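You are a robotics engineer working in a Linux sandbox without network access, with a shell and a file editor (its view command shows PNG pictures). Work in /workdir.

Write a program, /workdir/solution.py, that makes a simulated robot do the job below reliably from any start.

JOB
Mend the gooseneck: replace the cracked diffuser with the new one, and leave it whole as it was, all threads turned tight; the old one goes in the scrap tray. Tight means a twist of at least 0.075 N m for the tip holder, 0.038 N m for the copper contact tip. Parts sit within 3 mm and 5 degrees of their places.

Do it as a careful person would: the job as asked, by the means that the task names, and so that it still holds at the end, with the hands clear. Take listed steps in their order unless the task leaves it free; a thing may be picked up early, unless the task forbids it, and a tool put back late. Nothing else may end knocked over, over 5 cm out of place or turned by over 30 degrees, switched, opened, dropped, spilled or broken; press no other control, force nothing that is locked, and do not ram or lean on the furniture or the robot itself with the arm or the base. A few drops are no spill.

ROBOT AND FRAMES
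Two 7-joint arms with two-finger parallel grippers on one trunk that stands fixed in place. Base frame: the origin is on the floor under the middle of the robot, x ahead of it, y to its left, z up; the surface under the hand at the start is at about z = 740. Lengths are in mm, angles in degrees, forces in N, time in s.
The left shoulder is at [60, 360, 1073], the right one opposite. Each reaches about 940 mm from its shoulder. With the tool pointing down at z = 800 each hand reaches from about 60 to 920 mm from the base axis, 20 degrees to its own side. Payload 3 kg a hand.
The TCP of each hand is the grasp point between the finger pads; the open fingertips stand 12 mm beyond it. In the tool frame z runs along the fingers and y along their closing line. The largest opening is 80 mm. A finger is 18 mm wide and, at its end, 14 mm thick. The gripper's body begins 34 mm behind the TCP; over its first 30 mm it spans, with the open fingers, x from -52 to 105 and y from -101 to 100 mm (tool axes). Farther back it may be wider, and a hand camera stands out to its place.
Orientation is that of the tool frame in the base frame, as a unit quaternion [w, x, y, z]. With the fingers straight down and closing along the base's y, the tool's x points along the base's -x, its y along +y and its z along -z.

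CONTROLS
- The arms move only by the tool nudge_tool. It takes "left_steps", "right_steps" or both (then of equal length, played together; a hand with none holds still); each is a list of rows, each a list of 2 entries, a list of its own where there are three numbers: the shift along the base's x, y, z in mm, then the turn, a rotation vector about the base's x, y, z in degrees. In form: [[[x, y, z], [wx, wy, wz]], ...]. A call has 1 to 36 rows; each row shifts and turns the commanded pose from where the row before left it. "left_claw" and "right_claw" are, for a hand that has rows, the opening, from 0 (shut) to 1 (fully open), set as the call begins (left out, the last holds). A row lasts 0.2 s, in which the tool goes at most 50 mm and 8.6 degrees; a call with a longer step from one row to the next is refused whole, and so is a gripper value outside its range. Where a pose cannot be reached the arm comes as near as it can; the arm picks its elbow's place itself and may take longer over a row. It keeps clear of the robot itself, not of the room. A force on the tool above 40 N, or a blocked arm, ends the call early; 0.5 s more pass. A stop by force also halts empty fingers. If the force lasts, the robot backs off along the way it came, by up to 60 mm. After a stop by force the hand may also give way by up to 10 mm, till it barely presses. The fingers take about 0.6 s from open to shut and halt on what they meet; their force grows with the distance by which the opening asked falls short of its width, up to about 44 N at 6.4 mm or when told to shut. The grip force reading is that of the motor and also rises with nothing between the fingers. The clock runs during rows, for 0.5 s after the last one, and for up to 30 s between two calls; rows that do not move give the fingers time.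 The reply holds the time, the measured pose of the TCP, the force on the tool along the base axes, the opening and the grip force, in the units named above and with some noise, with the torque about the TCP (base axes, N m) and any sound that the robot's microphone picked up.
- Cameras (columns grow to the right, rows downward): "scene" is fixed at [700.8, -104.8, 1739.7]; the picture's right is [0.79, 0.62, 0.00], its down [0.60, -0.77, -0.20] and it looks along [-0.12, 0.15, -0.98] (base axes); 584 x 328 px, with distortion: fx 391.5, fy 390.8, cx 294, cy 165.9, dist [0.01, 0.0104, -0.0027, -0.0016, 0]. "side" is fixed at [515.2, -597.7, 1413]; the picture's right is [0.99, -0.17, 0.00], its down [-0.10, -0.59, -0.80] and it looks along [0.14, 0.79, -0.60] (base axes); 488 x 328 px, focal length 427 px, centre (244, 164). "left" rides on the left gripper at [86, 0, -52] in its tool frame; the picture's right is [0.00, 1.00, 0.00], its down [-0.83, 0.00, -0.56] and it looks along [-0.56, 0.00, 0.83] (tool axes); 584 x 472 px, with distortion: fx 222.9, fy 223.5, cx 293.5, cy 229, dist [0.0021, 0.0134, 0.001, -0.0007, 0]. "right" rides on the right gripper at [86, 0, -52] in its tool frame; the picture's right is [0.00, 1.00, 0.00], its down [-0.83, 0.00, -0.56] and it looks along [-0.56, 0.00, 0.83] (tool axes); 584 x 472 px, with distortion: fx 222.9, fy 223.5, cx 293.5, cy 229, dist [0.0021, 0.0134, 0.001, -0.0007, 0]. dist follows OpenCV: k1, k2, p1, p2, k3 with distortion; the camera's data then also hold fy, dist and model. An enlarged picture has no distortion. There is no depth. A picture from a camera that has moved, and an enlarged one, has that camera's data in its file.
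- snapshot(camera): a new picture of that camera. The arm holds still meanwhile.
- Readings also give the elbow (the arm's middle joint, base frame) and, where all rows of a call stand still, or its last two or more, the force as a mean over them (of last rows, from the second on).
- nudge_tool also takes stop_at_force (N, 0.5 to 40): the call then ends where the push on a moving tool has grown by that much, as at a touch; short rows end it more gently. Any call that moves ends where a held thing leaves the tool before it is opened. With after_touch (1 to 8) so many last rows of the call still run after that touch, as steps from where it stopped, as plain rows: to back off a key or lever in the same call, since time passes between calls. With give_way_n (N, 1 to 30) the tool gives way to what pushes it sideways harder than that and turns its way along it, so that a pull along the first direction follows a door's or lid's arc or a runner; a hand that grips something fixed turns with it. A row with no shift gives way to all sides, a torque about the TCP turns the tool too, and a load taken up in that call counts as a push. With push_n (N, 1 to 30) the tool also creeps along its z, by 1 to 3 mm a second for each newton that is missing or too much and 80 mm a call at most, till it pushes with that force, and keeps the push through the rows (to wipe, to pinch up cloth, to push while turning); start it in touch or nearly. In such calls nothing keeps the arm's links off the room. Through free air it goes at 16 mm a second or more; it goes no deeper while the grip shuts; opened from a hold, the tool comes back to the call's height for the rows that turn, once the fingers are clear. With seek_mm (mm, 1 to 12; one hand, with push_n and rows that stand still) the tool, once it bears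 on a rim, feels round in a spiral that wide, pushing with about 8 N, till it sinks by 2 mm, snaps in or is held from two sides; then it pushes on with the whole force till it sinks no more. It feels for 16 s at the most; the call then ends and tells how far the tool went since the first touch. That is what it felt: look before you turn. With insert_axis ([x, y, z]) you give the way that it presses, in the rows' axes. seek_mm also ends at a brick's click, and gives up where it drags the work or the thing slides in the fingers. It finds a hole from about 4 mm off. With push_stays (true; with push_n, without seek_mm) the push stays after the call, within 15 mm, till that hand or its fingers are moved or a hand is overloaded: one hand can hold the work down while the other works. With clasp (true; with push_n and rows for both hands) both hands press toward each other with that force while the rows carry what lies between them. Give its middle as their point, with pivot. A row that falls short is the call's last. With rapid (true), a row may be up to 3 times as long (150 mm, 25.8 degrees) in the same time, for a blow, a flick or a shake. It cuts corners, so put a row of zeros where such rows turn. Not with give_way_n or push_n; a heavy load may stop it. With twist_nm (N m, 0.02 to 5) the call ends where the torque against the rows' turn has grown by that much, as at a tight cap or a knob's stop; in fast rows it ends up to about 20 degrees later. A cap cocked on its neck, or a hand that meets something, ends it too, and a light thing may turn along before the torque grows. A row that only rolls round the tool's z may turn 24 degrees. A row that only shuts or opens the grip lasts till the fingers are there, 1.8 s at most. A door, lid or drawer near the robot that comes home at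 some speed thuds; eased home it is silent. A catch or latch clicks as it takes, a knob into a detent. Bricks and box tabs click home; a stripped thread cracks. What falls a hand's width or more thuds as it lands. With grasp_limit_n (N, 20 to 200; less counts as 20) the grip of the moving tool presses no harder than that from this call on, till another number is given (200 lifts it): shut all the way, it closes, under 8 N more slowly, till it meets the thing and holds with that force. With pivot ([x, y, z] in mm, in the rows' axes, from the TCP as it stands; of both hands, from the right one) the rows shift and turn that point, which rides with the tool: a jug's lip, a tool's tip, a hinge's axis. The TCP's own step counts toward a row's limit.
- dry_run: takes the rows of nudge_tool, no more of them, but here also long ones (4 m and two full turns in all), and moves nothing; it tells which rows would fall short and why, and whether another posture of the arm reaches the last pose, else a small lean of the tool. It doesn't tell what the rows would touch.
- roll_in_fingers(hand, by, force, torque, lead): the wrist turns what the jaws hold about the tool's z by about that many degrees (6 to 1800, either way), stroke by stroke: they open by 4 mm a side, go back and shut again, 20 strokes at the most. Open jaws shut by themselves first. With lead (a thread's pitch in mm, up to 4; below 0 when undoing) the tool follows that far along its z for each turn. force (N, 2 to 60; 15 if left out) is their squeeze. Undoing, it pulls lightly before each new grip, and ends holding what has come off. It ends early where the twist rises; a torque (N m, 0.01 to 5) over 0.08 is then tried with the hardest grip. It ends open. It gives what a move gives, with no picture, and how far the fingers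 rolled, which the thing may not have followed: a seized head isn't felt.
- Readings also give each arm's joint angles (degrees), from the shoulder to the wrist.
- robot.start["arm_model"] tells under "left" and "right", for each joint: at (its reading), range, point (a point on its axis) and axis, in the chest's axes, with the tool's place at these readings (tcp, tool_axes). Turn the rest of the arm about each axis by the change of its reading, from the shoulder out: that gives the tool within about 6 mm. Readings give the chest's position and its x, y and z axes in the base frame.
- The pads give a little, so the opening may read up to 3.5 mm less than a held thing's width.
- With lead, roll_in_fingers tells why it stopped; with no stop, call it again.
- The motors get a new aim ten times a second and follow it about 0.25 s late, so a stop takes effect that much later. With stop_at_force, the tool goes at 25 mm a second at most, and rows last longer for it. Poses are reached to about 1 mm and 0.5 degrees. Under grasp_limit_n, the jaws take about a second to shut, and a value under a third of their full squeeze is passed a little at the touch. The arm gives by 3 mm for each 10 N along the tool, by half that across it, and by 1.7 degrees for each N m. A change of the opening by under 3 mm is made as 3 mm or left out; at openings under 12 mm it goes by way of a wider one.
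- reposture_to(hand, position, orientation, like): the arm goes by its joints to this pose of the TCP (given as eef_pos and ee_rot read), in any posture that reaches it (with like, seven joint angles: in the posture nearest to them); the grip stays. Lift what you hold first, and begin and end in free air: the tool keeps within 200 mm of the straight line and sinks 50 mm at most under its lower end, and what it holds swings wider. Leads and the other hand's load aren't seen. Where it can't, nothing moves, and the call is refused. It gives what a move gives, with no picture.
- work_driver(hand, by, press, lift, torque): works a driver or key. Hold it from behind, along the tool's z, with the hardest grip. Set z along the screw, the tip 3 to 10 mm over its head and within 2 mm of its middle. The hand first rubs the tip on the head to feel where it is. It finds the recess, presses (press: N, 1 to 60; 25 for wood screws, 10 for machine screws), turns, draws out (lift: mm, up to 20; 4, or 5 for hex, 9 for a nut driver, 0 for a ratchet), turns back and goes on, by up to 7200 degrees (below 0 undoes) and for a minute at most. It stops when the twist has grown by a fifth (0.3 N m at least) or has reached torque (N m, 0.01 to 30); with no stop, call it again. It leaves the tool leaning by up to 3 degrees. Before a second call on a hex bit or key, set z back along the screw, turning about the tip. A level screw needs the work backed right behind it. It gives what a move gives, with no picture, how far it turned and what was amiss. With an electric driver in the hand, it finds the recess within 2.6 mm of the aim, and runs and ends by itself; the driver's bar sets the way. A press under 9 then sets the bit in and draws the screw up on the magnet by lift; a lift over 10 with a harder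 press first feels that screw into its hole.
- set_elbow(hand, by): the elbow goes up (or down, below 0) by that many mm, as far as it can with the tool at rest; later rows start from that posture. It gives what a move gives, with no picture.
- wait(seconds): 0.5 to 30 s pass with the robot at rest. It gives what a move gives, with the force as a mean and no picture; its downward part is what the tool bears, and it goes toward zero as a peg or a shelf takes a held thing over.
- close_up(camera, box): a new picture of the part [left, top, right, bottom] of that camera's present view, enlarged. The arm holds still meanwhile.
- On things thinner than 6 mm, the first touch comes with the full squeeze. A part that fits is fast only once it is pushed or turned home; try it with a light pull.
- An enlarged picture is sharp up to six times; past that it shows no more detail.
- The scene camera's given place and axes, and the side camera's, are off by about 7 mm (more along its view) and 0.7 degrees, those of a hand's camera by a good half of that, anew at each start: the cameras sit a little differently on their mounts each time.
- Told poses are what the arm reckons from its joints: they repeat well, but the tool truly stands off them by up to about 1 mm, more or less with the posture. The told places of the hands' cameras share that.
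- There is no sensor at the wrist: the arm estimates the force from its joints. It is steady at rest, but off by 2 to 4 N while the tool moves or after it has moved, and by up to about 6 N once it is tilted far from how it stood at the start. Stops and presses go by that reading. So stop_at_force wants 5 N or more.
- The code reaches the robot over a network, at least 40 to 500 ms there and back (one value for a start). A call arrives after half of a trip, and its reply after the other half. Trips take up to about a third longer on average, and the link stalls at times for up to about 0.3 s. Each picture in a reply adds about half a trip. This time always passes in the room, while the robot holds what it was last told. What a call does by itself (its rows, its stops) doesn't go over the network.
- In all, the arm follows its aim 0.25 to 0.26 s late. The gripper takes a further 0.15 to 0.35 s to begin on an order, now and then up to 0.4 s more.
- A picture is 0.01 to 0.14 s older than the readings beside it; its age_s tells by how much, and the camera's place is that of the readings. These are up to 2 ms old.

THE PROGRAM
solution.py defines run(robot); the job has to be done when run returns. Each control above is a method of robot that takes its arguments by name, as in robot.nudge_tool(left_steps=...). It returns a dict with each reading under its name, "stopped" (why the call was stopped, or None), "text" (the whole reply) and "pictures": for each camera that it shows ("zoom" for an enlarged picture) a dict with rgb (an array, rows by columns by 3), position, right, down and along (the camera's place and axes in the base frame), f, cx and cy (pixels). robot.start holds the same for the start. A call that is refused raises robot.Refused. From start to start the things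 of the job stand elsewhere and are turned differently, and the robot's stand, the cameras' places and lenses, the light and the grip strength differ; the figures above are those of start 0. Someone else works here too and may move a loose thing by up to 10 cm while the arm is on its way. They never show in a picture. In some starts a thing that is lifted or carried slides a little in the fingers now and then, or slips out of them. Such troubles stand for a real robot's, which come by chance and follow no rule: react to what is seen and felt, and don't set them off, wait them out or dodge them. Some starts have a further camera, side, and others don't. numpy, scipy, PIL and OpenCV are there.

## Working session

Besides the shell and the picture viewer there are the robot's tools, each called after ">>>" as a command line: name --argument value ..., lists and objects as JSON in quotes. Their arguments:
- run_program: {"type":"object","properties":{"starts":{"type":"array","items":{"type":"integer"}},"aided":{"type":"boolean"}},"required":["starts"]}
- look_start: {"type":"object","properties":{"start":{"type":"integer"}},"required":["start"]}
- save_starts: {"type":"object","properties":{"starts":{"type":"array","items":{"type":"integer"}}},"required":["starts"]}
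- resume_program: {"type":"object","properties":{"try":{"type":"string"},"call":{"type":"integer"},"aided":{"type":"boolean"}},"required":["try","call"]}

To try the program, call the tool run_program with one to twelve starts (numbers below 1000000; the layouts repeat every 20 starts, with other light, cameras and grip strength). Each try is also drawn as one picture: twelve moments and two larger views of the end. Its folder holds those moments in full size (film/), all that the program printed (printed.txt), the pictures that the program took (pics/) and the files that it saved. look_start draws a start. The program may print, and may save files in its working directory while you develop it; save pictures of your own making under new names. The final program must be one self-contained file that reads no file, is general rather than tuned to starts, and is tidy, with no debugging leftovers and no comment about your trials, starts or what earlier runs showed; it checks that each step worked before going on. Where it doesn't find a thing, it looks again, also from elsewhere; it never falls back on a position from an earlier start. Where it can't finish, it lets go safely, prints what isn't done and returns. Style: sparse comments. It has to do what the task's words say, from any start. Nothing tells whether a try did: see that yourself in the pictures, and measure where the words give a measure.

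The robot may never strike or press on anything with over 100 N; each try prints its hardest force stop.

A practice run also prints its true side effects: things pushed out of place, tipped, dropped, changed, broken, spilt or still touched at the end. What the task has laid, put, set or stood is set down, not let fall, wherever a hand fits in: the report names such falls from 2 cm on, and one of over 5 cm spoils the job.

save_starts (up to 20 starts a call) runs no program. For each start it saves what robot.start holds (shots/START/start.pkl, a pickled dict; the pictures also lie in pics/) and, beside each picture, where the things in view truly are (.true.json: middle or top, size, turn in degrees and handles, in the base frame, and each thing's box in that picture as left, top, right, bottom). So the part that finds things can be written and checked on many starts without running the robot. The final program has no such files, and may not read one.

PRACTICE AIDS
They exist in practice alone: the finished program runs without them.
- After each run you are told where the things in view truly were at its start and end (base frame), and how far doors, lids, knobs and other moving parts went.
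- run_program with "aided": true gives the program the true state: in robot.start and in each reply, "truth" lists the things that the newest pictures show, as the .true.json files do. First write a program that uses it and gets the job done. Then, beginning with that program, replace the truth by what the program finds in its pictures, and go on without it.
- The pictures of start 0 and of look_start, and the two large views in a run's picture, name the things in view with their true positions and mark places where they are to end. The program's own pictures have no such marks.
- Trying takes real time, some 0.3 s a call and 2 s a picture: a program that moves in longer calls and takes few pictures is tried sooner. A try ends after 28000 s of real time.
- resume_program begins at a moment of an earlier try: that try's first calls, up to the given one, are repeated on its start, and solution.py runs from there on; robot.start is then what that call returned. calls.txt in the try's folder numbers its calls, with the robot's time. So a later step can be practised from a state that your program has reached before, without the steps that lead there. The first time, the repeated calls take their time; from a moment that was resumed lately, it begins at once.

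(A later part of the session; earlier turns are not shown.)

```bash
cd /workdir && wc -l src/*.py && cat src/a_geom.py src/b_sight.py
```

```text
   68 src/a_geom.py
  229 src/b_sight.py
   65 src/c_plan.py
   78 src/d_bench.py
  143 src/e_hand.py
  658 src/f_job.py
 1241 total
"""Replaces the cracked diffuser of the torch gooseneck. Lengths are in mm, angles in degrees."""
from itertools import product

import cv2
import numpy as np
from scipy import ndimage
from scipy.optimize import least_squares
from scipy.spatial.transform import Rotation

UP = np.array([0.0, 0.0, 1.0])
LEVEL = np.eye(3)[:2]
TABLE_Z = 740.0


class Trouble(Exception):
    pass


class Lost(Trouble):
    pass


class Stuck(Trouble):
    pass


def unit(v):
    return v / np.linalg.norm(v, axis=-1, keepdims=True)


def turn(rotvec):
    return Rotation.from_rotvec(rotvec, degrees=True).as_matrix()


def heading(angle):
    a = np.radians(angle)
    return np.stack([np.cos(a), np.sin(a), np.zeros_like(a)], -1)


def bearing(v):
    return float(np.degrees(np.arctan2(v[1], v[0])))


def wrap(angle, period=360.0):
    return (angle + period / 2) % period - period / 2


def at_height(point, z):
    return np.array([point[0], point[1], z], float)


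def apart(a, b):
    return np.linalg.norm((a - b)[..., :2], axis=-1)


def across(axis):
    first = unit(np.cross(axis, [1.0, 0, 0] if abs(axis[0]) < 0.7 else [0, 1.0, 0]))
    return first, np.cross(axis, first)


def attitude(yaw, pitch=0.0):
    """Tool axes with the fingers down; a positive pitch lowers the camera's side."""
    return turn(UP * yaw) @ turn([0.0, -pitch, 0.0]) @ np.diag([-1.0, 1.0, -1.0])


def righting_pitch(axis):
    """The pitch that stands a held part upright, from its axis in the tool frame."""
    return float(np.degrees(np.arctan2(-axis[0], -axis[2])))


TONES = np.array([[1 / 3, 2, 0], [1 / 3, -2, 2], [1 / 3, 0, -2]], np.float32)


def tones_of(rgb):
    """Brightness, red over green and green over blue, all as logarithms."""
    return np.log(rgb.astype(np.float32) + 16) @ TONES


class View:
    """An undistorted picture with its camera; mount corrects the camera's told place."""

    def __init__(self, picture, mount=None):
        self.rgb, self.f = picture["rgb"], picture["f"]
        self.centre = np.array([picture["cx"], picture["cy"]])
        if picture.get("dist") is not None:
            lens = np.array([[self.f, 0, picture["cx"]], [0, self.f, picture["cy"]], [0, 0, 1]])
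            told = lens.copy()
            told[1, 1] = picture.get("fy", self.f)
            maps = cv2.initUndistortRectifyMap(told, np.array(picture["dist"]), None, lens,
                                               self.rgb.shape[1::-1], cv2.CV_32FC1)
            self.rgb = cv2.remap(self.rgb, *maps, cv2.INTER_LINEAR, borderMode=cv2.BORDER_REPLICATE)
        self.size = np.array(self.rgb.shape[1::-1])
        self.told = np.array(picture["position"], float), np.column_stack([picture[k] for k in ("right", "down", "along")])
        self.remount(np.zeros(6) if mount is None else mount)
        self.tones = tones_of(self.rgb)

    def remount(self, mount):
        pos, axes = self.told
        self.eye, self.axes = pos + axes @ mount[:3], axes @ turn(mount[3:])
        return self

    def depth(self, points):
        return (points - self.eye) @ self.axes[:, 2]

    def project(self, points):
        local = (points - self.eye) @ self.axes
        return local[..., :2] / np.maximum(local[..., 2:], 1) * self.f + self.centre

    def shows(self, pixels, margin=0):
        return np.all((pixels >= margin) & (pixels <= self.size - 1 - margin), -1)

    def ray(self, pixels):
        flat = (np.asarray(pixels, float) - self.centre) / self.f
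        return np.concatenate([flat, np.ones_like(flat[..., :1])], -1) @ self.axes.T

    def on_level(self, pixels, z):
        ray = self.ray(pixels)
        return self.eye + ray * (z - self.eye[2]) / np.minimum(ray[..., 2:], -1e-3)


def sample(image, pixels):
    flat = pixels.reshape(-1, pixels.shape[-2], 2).astype(np.float32)
    values = cv2.remap(image, flat, None, cv2.INTER_LINEAR, borderMode=cv2.BORDER_REPLICATE)
    return values.reshape(pixels.shape[:-1] + image.shape[2:])


class Shape:
    """A turned part: its outline and the rings that show as edges, each as (radius, height)."""

    def __init__(self, outline, rings, bore=0.0, facets=(0, 0)):
        self.outline, self.rings, self.bore, self.facets = np.array(outline, float), rings, bore, facets
        self.radius, self.length = self.outline.max(0)

    def radius_at(self, height):
        return np.interp(height, self.outline[:, 1], self.outline[:, 0], left=0, right=0)

    def contour(self, foot, axis, eye, step=1.0):
        """The visible edge points and their tangents."""
        frame = np.array([*across(axis), axis])
        eye = frame @ (eye - foot)
        points, tangents = [], []
        for radius, height in self.rings:
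            angles = np.linspace(0, 360, max(12, int(2 * np.pi * radius / step)), endpoint=False)
            points.append(radius * heading(angles) + height * UP)
            tangents.append(heading(angles + 90))
        for (r0, h0), (r1, h1) in zip(self.outline, self.outline[1:]):
            if h1 - h0 < 1.5 or self.facets[0] < (h0 + h1) / 2 < self.facets[1]:
                continue
            slope = (r1 - r0) / (h1 - h0)
            graze = (r0 + slope * (eye[2] - h0)) / max(np.hypot(*eye[:2]), 1e-6)
            heights = np.arange(h0 + step / 2, h1, step)[:, None]
            for side in (-1, 1) if abs(graze) < 1 else ():
                out = heading(bearing(eye) + side * np.degrees(np.arccos(graze)))
                points.append((r0 + slope * (heights - h0)) * out + heights * UP)
                tangents.append(np.tile(unit(slope * out + UP), (len(heights), 1)))
        points, tangents = np.vstack(points), np.vstack(tangents)
        path = points[:, None] + unit(eye - points)[:, None] * np.geomspace(0.3, 90, 28)[:, None]
        spread = np.hypot(path[..., 0], path[..., 1])
        seen = ~np.any((spread < self.radius_at(path[..., 2]) - 0.06) & (spread > self.bore + 0.06), 1)
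        return foot + points[seen] @ frame, tangents[seen] @ frame


def image_normals(view, points, tangents):
    pixels = view.project(points)
    along = unit(view.project(points + 0.05 * tangents) - pixels)
    return pixels, along[:, ::-1] * [1, -1]


class EdgeMaps:
    """Edge strength by direction at half size, to slide contours over a picture."""
    BINS = 12

    def __init__(self, view):
        self.view = view
        tones = cv2.GaussianBlur(cv2.resize(view.tones, None, fx=0.5, fy=0.5, interpolation=cv2.INTER_AREA), (0, 0), 0.9)
        dx, dy = (cv2.Sobel(tones, -1, a, 1 - a, scale=0.125) for a in (1, 0))
        angles = np.pi * np.arange(self.BINS) / self.BINS
        slopes = np.array([np.linalg.norm(dx * np.float32(np.cos(a)) + dy * np.float32(np.sin(a)), axis=2) for a in angles])
        pure = np.maximum(slopes - 1.5 * np.roll(slopes, self.BINS // 2, 0), 0)
        self.maps = [cv2.GaussianBlur(m / (m + 0.03), (0, 0), 1.0) for m in pure]

    def slide(self, pixels, normals, reach):
        """The best score and the shift in pixels, within reach, that gives it."""
        half = int(min(reach, self.view.size.max() * 0.6) / 2) + 1
        total = np.zeros((2 * half + 1,) * 2, np.float32)
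        bins = np.round(np.arctan2(normals[:, 1], normals[:, 0]) / np.pi * self.BINS).astype(int) % self.BINS
        for (x, y), k in zip(np.round((pixels - 0.5) / 2).astype(int) - half, bins):
            part = self.maps[k][max(y, 0):max(y + 2 * half + 1, 0), max(x, 0):max(x + 2 * half + 1, 0)]
            total[max(-y, 0):max(-y, 0) + part.shape[0], max(-x, 0):max(-x, 0) + part.shape[1]] += part
        _, best, _, at = cv2.minMaxLoc(total)
        return best / len(pixels), 2.0 * (np.array(at) - half)


def edges_along(image, pixels, normals, reach):
    """The clarity of the edges within reach along each normal, in half pixels, and their exact distances."""
    steps = np.arange(-reach - 1.5, reach + 1.6, 0.5)
    lines = pixels[:, None] + normals[:, None] * steps[:, None]
    sideways = normals[:, None, ::-1] * [1.5, -1.5]
    profile = sum(sample(image, lines + k * sideways) for k in (-1, 0, 1)) / 3
    profile = profile / (profile.mean(1, keepdims=True) + 16) @ TONES
    strength = np.linalg.norm(profile[:, 4:] - profile[:, :-4], axis=2) / 2
    before, here, after = strength[:, :-2], strength[:, 1:-1], strength[:, 2:]
    clarity = np.where((here > before) & (here >= after), here ** 2 / (here ** 2 + 0.022 ** 2), 0)
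    fine = 0.25 * (after - before) / np.maximum(2 * here - before - after, 1e-6)
    return clarity, steps[3:-3] + np.clip(fine, -0.25, 0.25)


def consensus(slopes, clarity, gaps, amounts, reach, count=1200):
    """The change of pose, out of many drawn from a few edges each, that puts most of the contour on edges."""
    odds = (clarity ** 3 * np.exp(-2 * (gaps / reach) ** 2)).ravel() + 1e-9
    drawn = np.random.default_rng(0).choice(odds.size, (count, len(amounts) + 1), p=odds / odds.sum())
    rows = slopes[drawn // gaps.shape[1]]
    wanted = np.einsum("hkd,hk->hd", rows, gaps.ravel()[drawn]) - amounts
    changes = np.linalg.solve(rows.transpose(0, 2, 1) @ rows + np.eye(len(amounts)), wanted[..., None])[..., 0]
    changes[0] = 0
    table = np.pad(ndimage.grey_dilation(clarity, structure=-0.03 * np.arange(-6.0, 7)[None] ** 2), ((0, 0), (1, 1)))
    cells = np.clip(np.round((changes @ slopes.T + reach) * 2).astype(int) + 1, 0, table.shape[1] - 1)
    scores = table[np.arange(len(table)), cells].mean(1) - 0.005 * ((amounts + changes) ** 2).sum(1)
    return changes[np.argmax(scores)]


def refine(view, shape, foot, axis, freedoms, hidden=None, reaches=(16, 9, 4)):
    """Fits a shape's contour to the picture.

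    Each freedom is a shift in mm and a turn in degrees about the middle, as large as is likely.
    Returns the foot, the axis and the share of the contour that lies on an edge.
    """
    image = cv2.GaussianBlur(view.rgb.astype(np.float32), (0, 0), 0.9)
    shifts, turns = np.array(freedoms, float).transpose(1, 0, 2)
    start, start_axis = foot + axis * shape.length / 2, axis
    middle, amounts, share = start, np.zeros(len(shifts)), 0.0
    for reach in reaches:
        points, tangents = shape.contour(foot, axis, view.eye, max(0.4, 4 * view.depth(start) / view.f))
        keep = view.shows(view.project(points), 4) & (True if hidden is None else ~hidden(points))
        if keep.sum() < max(12, 0.3 * len(keep)):
            return foot, axis, 0.0
        points = points[keep]
        pixels, normals = image_normals(view, points, tangents[keep])
        clarity, gaps = edges_along(image, pixels, normals, reach)
        motions = shifts[:, None] + np.cross(np.radians(turns)[:, None], points - middle)
        slopes = ((view.project(points + 0.01 * motions) - pixels) * normals).sum(-1).T / 0.01
        change = consensus(slopes, clarity, gaps, amounts, reach)
        for _ in range(6):
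            votes = clarity * np.exp(-0.5 * ((gaps - (slopes @ change)[:, None]) / 1.5) ** 2)
            best = np.arange(len(votes)), votes.argmax(1)
            weighted = slopes.T * votes[best] * 0.3
            change = np.linalg.solve(weighted @ slopes + np.eye(len(amounts)), weighted @ gaps[best] - amounts)
        amounts += change
        middle, axis = start + amounts @ shifts, turn(amounts @ turns) @ start_axis
        foot, share = middle - axis * shape.length / 2, float(votes[best].mean())
    return foot, axis, share


def locate(view, shape, guesses, reach, freedoms, hidden=None, level=True, tries=3, possible=None):
    """Slides each guessed foot and axis by up to reach mm, on its level or across the view, and refines the best."""
    edges, found = EdgeMaps(view), []
    for foot, axis in guesses:
        middle = foot + axis * shape.length / 2
        scale = view.f / view.depth(middle)
        points, tangents = shape.contour(foot, axis, view.eye, max(0.7, 7 / scale))
        keep = slice(None) if hidden is None else ~hidden(points)
        score, shift = edges.slide(*image_normals(view, points[keep], tangents[keep]), reach * scale)
        pixel = view.project(middle) + shift
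        moved = view.on_level(pixel, middle[2]) if level else view.eye + view.ray(pixel) * view.depth(middle)
        found.append((score, foot + moved - middle, axis))
    found.sort(key=lambda entry: -entry[0] + (possible is not None and not possible(*entry[1:])))
    fits = [refine(view, shape, foot, axis, freedoms, hidden) for _, foot, axis in found[:tries]]
    return max(fits, key=lambda fit: fit[2])


def slides(directions, size):
    return [(size * np.asarray(d, float), np.zeros(3)) for d in directions]


def swings(directions, size):
    return [(np.zeros(3), size * np.asarray(d, float)) for d in directions]


DIFFUSER = Shape([(8.9, 0), (9.38, 0.5), (9.38, 22.98), (8.9, 23.5)],
                 [(9.38, 0.5), (9.38, 22.98), (6.31, 23.5), (6.31, 0.5), (6.83, 0)], bore=6.31)
HOLDER = Shape([(8.85, 0), (8.95, 2.5), (7.5, 2.51), (7.5, 18), (5.03, 18.01), (4.9, 33), (2.75, 41)],
               [(8.85, 0.3), (8.95, 2.5), (5, 18.05), (2.77, 41), (0.66, 41.05)], facets=(2.5, 18))
NOZZLE = Shape([(12.88, 0), (12.82, 62), (10.42, 84)], [(12.8, 0.1), (11.34, 76), (10.43, 84), (7.85, 84)], 7.85)
TIP_FACE = Shape([(2.77, -0.1), (2.77, 0)], [(2.77, 0), (0.66, 0.05)])
NOZZLE_MOUTH = Shape([(2.77, -0.1), (2.77, 0)], [(10.43, 0.5), (7.85, 0.5), (2.77, 0), (0.66, 0.05)])
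BORE, CHAMFER = (Shape([(radius, -0.1), (radius, 0)], [(radius, 0)]) for radius in (6.31, 6.83))


def ends_mixed_up(view, foot, axis):
    """Whether a diffuser's fit is the wrong way round: the true foot has a chamfer in the bore."""
    middle = foot + axis * DIFFUSER.length / 2
    ray = unit(view.eye - middle)
    out = axis * np.sign(axis @ ray)
    freedoms = slides(across(ray), 0.3) + slides([ray], 1)
    face, _, bore = refine(view, BORE, middle + out * DIFFUSER.length / 2, out, freedoms, reaches=(6, 3))
    chamfer = refine(view, CHAMFER, face + 0.5 * out, out, slides(across(ray), 0.02), reaches=(3,))[2]
    return out @ ray > 0.45 and bore > 0.7 and (chamfer > 0.55) == (axis @ ray > 0)
```

```bash
cd /workdir && cat src/c_plan.py src/d_bench.py src/e_hand.py
```

```text
CELL = 3.0
GRID = np.stack(np.meshgrid(np.arange(270, 1110, CELL), np.arange(-900, 780, CELL), [0.0], indexing="ij"), -1)[:, :, 0]


class Plan:
    """A hand camera's picture laid flat on a level, without the part that the fingers hide."""

    def __init__(self, view, level):
        self.points = GRID + level * UP
        pixels = view.project(self.points)
        self.seen = view.shows(pixels, 2) & (pixels[..., 1] < view.centre[1] + 0.25 * view.f)
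        rgb = sample(view.rgb, pixels)
        rgb[~self.seen] = np.median(rgb[self.seen], 0)
        self.tones = tones_of(rgb)
        self.table = np.median(self.tones[self.seen], 0)
        self.red = self.seen & ((self.tones - self.table) @ [0, 1, -1] > 1.0)

    def spots(self, part, leaflet, count):
        """The places that most look like a compact thing of the part's colour."""
        signal = cv2.GaussianBlur(self.tones @ np.float32([1, 0, 0] if part.pale else [0, 0.6, 1]), (0, 0), 1.2)
        half = int((0.65 * part.shape.length + 15) / CELL)
        spread = []
        for dx, dy, _ in np.round(half * heading(np.arange(0, 180, 15))).astype(int).tolist():
            line = cv2.line(np.zeros((2 * half + 1,) * 2, np.uint8), (half - dx, half - dy), (half + dx, half + dy), 1)
            spread.append(cv2.morphologyEx(signal, cv2.MORPH_OPEN, line))
        usable = ndimage.binary_erosion(self.seen & ~self.red, iterations=2)
        blobs = cv2.GaussianBlur((signal - np.max(spread, 0)) * usable, (0, 0), part.shape.radius / 6)
        if leaflet:
            depth, side = np.moveaxis(leaflet.local(self.points)[..., :2] + [leaflet.DEPTH / 2, 0], -1, 0)
            blobs[(depth > -3) & (np.abs(side) < leaflet.WIDTH / 2 + 10 + 0.7 * depth)] *= 0.2
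        peaks = (blobs == ndimage.maximum_filter(blobs, 15)) & (blobs > 0.04)
        return self.points[peaks][np.argsort(-blobs[peaks])[:count]]

    def plain(self, spot, radius):
        near = apart(self.points, spot) < radius
        detail = cv2.GaussianBlur(self.tones, (0, 0), 1.0) - cv2.GaussianBlur(self.tones, (0, 0), 3.0)
        return self.seen[near].mean() > 0.6 and np.abs(detail[near & ndimage.binary_erosion(self.seen, iterations=6)]).max() < 0.16

    def tray(self):
        labels, count = ndimage.label(ndimage.binary_closing(self.red, iterations=3))
        areas = np.bincount(labels.ravel(), minlength=count + 2)[1:] * CELL ** 2
        if areas.max() < 8000:
            return None
        (x, y), (a, b), angle = cv2.minAreaRect(self.points[labels == areas.argmax() + 1][:, :2].astype(np.float32))
        return Tray(np.array([x, y]), angle if a > b else angle + 90)


def find_leaflet(plans):
    """The leaflet's foot is a long straight step from the table up to white."""
    best = 0.0, None
    for yaw in np.arange(-50.0, 51):
        forward, side = heading(yaw), heading(yaw + 90)
        feet = np.array([820.0, 0, 0]) + np.arange(-240, 270, CELL)[:, None, None] * forward + np.arange(-600, 600, 6.0)[:, None] * side
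        cells = [((feet + k * forward - GRID[0, 0]) / CELL)[..., 1::-1] for k in (-7, 5)]
        steps, weights = 0.02, 0.1
        for plan in plans:
            (near, near_seen), (far, far_seen) = (np.moveaxis(sample(np.dstack([plan.tones[..., 0], plan.seen]), c), -1, 0) for c in cells)
            seen = near_seen * far_seen > 0.99
            steps, weights = steps + seen * np.clip(far - near, 0, 0.6), weights + seen
        scores = ndimage.uniform_filter1d(steps / weights, int(Leaflet.WIDTH / 6), axis=1, mode="constant")
        if scores.max() > best[0]:
            best = scores.max(), Leaflet(feet.reshape(-1, 3)[scores.argmax()] + forward * Leaflet.DEPTH / 2, yaw)
    return best[1] if best[0] > 0.28 else None


def block(x, y, z, spacing=9.0):
    spans = [np.linspace(a, b, int(np.ceil((b - a) / spacing)) + 1) for a, b in (x, y, z)]
    return np.stack(np.meshgrid(*spans), -1).reshape(-1, 3)


# Palm, motor housing, side box, camera bracket, camera and wrist, in the tool frame.
HAND_BODY = np.vstack([
    block((-21, 21), (-102, 102), (-60, -34), 15), block((-26, 26), (-104, 104), (-125, -70), 28),
    block((-52, -28), (-16, 16), (-82, -45), 16), block((30, 80), (-6, 6), (-95, -68), 17),
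    block((76, 108), (-16, 16), (-80, -62), 18), block((90, 95), (-16, 16), (-49, -49), 16),
    np.vstack([46 * heading(np.arange(0.0, 360, 24)) - z * UP for z in range(108, 260, 25)])])


def hand_points(opening):
    half = opening / 2
    finger = np.vstack([block((-9, 9), (half, half + 14), (-4, 12), 7), block((-10, 10), (half + 4, half + 26), (-34, -18), 11)])
    return np.vstack([HAND_BODY, finger, finger * [1, -1, 1]])


class Prism:
    """An upright obstacle with a rounded rectangle for its footprint."""

    def __init__(self, centre, half, top, yaw=0.0, radius=0.0):
        self.centre, self.half, self.top, self.radius = at_height(centre, 0), np.array(half), top, radius
        self.yaw, self.frame = yaw, turn(UP * yaw)

    def local(self, points):
        return (points - self.centre) @ self.frame

    def distance(self, points):
        gap = np.abs(self.local(points)[..., :2]) - self.half
        side = np.linalg.norm(np.maximum(gap, 0), axis=-1) + np.minimum(gap.max(-1), 0) - self.radius
        above = points[..., 2] - self.top
        return np.hypot(np.maximum(side, 0), np.maximum(above, 0)) + np.minimum(np.maximum(side, above), 0)


class Leaflet(Prism):
    """A board that leans back, away from the robot."""
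    WIDTH, DEPTH, HEIGHT = 420.0, 193.0, 265.0

    def __init__(self, centre, yaw):
        super().__init__(centre, (self.DEPTH / 2, self.WIDTH / 2 + 8), TABLE_Z + self.HEIGHT, yaw)

    def distance(self, points):
        normal = unit(np.array([-self.HEIGHT, 0.0, self.DEPTH]))
        face = (self.local(points) - [-self.DEPTH / 2, 0, TABLE_Z]) @ normal
        return np.maximum(face, super().distance(points))


class Tray(Prism):
    HEIGHT, BOTTOM, WALL = 30.0, 4.0, 8.0

    def __init__(self, centre, yaw):
        super().__init__(centre, (70, 50), TABLE_Z + self.HEIGHT, yaw)

    def room(self, points):
        """How far the points lie inside the walls."""
        return (self.half - self.WALL - np.abs(self.local(points)[..., :2])).min(-1)

    def distance(self, points):
        return np.maximum(self.room(points), super().distance(points))


PLATE = 8.0


def stand_prisms(post, floor):
    """Base plate, clamp, gooseneck, bare post and bolts."""
    bolts = [Prism(post + [x, y, 0], (0, 0), floor + 14, radius=7) for x in (-33, 33) for y in (-12, 112)]
    return [Prism(post + [0, 50, 0], (45, 75), floor + PLATE), Prism(post + [0, 50, 0], (22, 27), floor + 78),
            Prism(post + [0, 15, 0], (0, 15), floor + 92, radius=10), Prism(post, (0, 0), floor + 100, radius=13),
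            Prism(post, (0, 0), floor + 146, radius=6)] + bolts


def clearance(obstacles, points):
    return min(obstacle.distance(points).min() for obstacle in obstacles)


STILL = [[0, 0, 0], [0, 0, 0]]


class Hand:
    """An arm with its gripper and camera."""

    def __init__(self, robot, side):
        self.robot, self.side = robot, side
        self.sign = 1 if side == "right" else -1
        self.shoulder = np.array(robot.start["chest position"]) + robot.start["arm_model"][side]["point"][0]
        self.holding = None
        self.note(robot.start)
        self.optics = robot.start["pictures"][side]
        pos, axes = View(self.optics).told
        self.lens, self.lens_axes = self.local(pos), self.axes.T @ axes
        self.mount = np.zeros(6)
        self.table_tones = None
        self.post = None

    def note(self, reply):
        """Takes in the readings; the joints tell how far round the wrist is wound."""
        w, x, y, z = reply[f"{self.side}_ee_rot"]
        self.pos, self.axes = np.array(reply[f"{self.side}_eef_pos"]), Rotation.from_quat([x, y, z, w]).as_matrix()
        self.width = reply[f"{self.side}_grip_width"]
        joints = reply[f"{self.side}_joint angles"]
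        rough = self.sign * (joints[0] + joints[2] - joints[6])
        self.yaw = rough + wrap(bearing(self.axes[:, 1]) - 90 - rough)
        self.pitch = float(np.degrees(np.arctan2(self.axes[:, 2] @ heading(self.yaw), -self.axes[2, 2])))

    def local(self, points):
        return (points - self.pos) @ self.axes

    def world(self, points):
        return self.pos + points @ self.axes.T

    def azimuth(self, point):
        return bearing(point - self.shoulder)

    def reaches(self, pos, yaw=None, pitch=0.0):
        along = attitude(yaw or 0.0, pitch)[:, 2]
        back = self.shoulder - (pos - 207 * along)
        rise = back @ along
        if not 300 < np.hypot(np.linalg.norm(back - rise * along) - 88, rise) < 709:
            return False
        return yaw is None or -100 <= self.sign * (yaw - self.azimuth(pos)) <= 190

    def within_reach(self, pos, yaw=None, pitch=0.0):
        """The point, drawn in toward the shoulder or pushed out from it as far as need be."""
        outward = heading(self.azimuth(pos))
        for shift in sorted(range(-500, 300, 5), key=abs):
            if self.reaches(pos + shift * outward, yaw, pitch):
                return pos + shift * outward
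        return pos

    def rows(self, poses, step, swing=8.0):
        """Rows that lead from here through poses of (position, yaw, pitch)."""
        rows, (pos, yaw, pitch), axes = [], (self.pos, self.yaw, self.pitch), self.axes
        for to, to_yaw, to_pitch in poses:
            count = int(1 + max(np.linalg.norm(to - pos) / step, np.hypot(to_yaw - yaw, to_pitch - pitch) / swing))
            shares = np.linspace(0, 1, count + 1)
            if count > 2 and 20 < step <= 50:
                shares = np.r_[0, 0.35 / count, shares[1:-1], 1 - 0.35 / count, 1]
            askew = Rotation.from_matrix(axes @ attitude(yaw, pitch).T).as_rotvec(degrees=True)
            for share, part in zip(shares[1:], np.diff(shares)):
                then = turn(askew * (1 - share)) @ attitude(yaw + share * (to_yaw - yaw), pitch + share * (to_pitch - pitch))
                twist = Rotation.from_matrix(then @ axes.T).as_rotvec(degrees=True)
                rows.append([((to - pos) * part).round(3).tolist(), twist.round(3).tolist()])
                axes = then
            pos, yaw, pitch = to, to_yaw, to_pitch
        return rows

    def can_follow(self, poses):
        try:
            reply = self.robot.dry_run(**{f"{self.side}_steps": self.rows(poses, 120, 30)})
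        except self.robot.Refused:
            return False
        return "would fall short" not in reply["text"]

    def play(self, rows, opening=None, touch=None):
        """Returns whether the tool met the force given as touch."""
        options = {} if touch is None else {"stop_at_force": touch}
        if opening is not None:
            options[f"{self.side}_claw"] = min(1.0, opening / 80)
        for first in range(0, len(rows), 36):
            reply = self.robot.nudge_tool(**{f"{self.side}_steps": rows[first:first + 36]}, **options)
            self.note(reply)
            if "left the tool" in reply["text"]:
                self.note(self.robot.wait(seconds=0.5))
            if self.holding and self.width < 4:
                part, self.holding = self.holding, None
                part.lose(self.pos)
                raise Trouble(f"the {part.name} slipped out of the fingers")
            if "as much as was asked" in reply["text"]:
                return True
            if reply["stopped"] or "out of reach" in reply["text"]:
                raise Trouble(f"the {self.side} arm was stopped or fell short")
        return False

    def move(self, pos, yaw=None, pitch=None, step=45.0, **options):
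        pose = np.asarray(pos, float), self.yaw if yaw is None else yaw, self.pitch if pitch is None else pitch
        return self.play(self.rows([pose], step), **options)

    def shift(self, by, step=10.0, **options):
        count = int(1 + np.linalg.norm(by) / step)
        return self.play([[(by / count).round(3).tolist(), [0, 0, 0]]] * count, **options)

    def centre(self, carried, target, within=0.3):
        """Brings a point that rides with the tool over the target."""
        for _ in range(4):
            miss = at_height(target - self.world(carried), 0)
            if np.linalg.norm(miss) < within:
                return
            self.shift(0.85 * miss)

    def grip(self, opening):
        if opening:
            self.holding = None
        self.play([STILL] * 3, opening=opening)

    def roll(self, **how):
        reply = self.robot.roll_in_fingers(hand=self.side, **how)
        self.note(reply)
        return reply.get("fingers rolled", 0.0), reply["stopped"] or ""

    def pixel(self, point):
        """Where the camera's plain picture shows a point, and how deep the point lies."""
        local = (self.local(point) - self.lens - self.lens_axes @ self.mount[:3]) @ self.lens_axes @ turn(self.mount[3:])
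        optics = self.optics
        lens = np.array([[optics["f"], 0, optics["cx"]], [0, optics.get("fy", optics["f"]), optics["cy"]], [0, 0, 1.0]])
        return cv2.projectPoints(local[None], np.zeros(3), np.zeros(3), lens, optics.get("dist"))[0].ravel(), local[2]

    def look(self):
        return View(self.robot.snapshot(camera=self.side)["pictures"][self.side], self.mount)

    def zoom(self, point, radius):
        pixel, depth = self.pixel(point)
        size = np.array(self.optics["rgb"].shape[1::-1])
        box = np.round(size * np.clip(2 * radius * self.optics["f"] / max(depth, 1) / size[1], 0.17, 1))
        corner = np.clip(np.round(pixel - box / 2), 0, size - box)
        reply = self.robot.close_up(camera=self.side, box=np.r_[corner, corner + box].astype(int).tolist())
        return View(next(iter(reply["pictures"].values())), self.mount)
```

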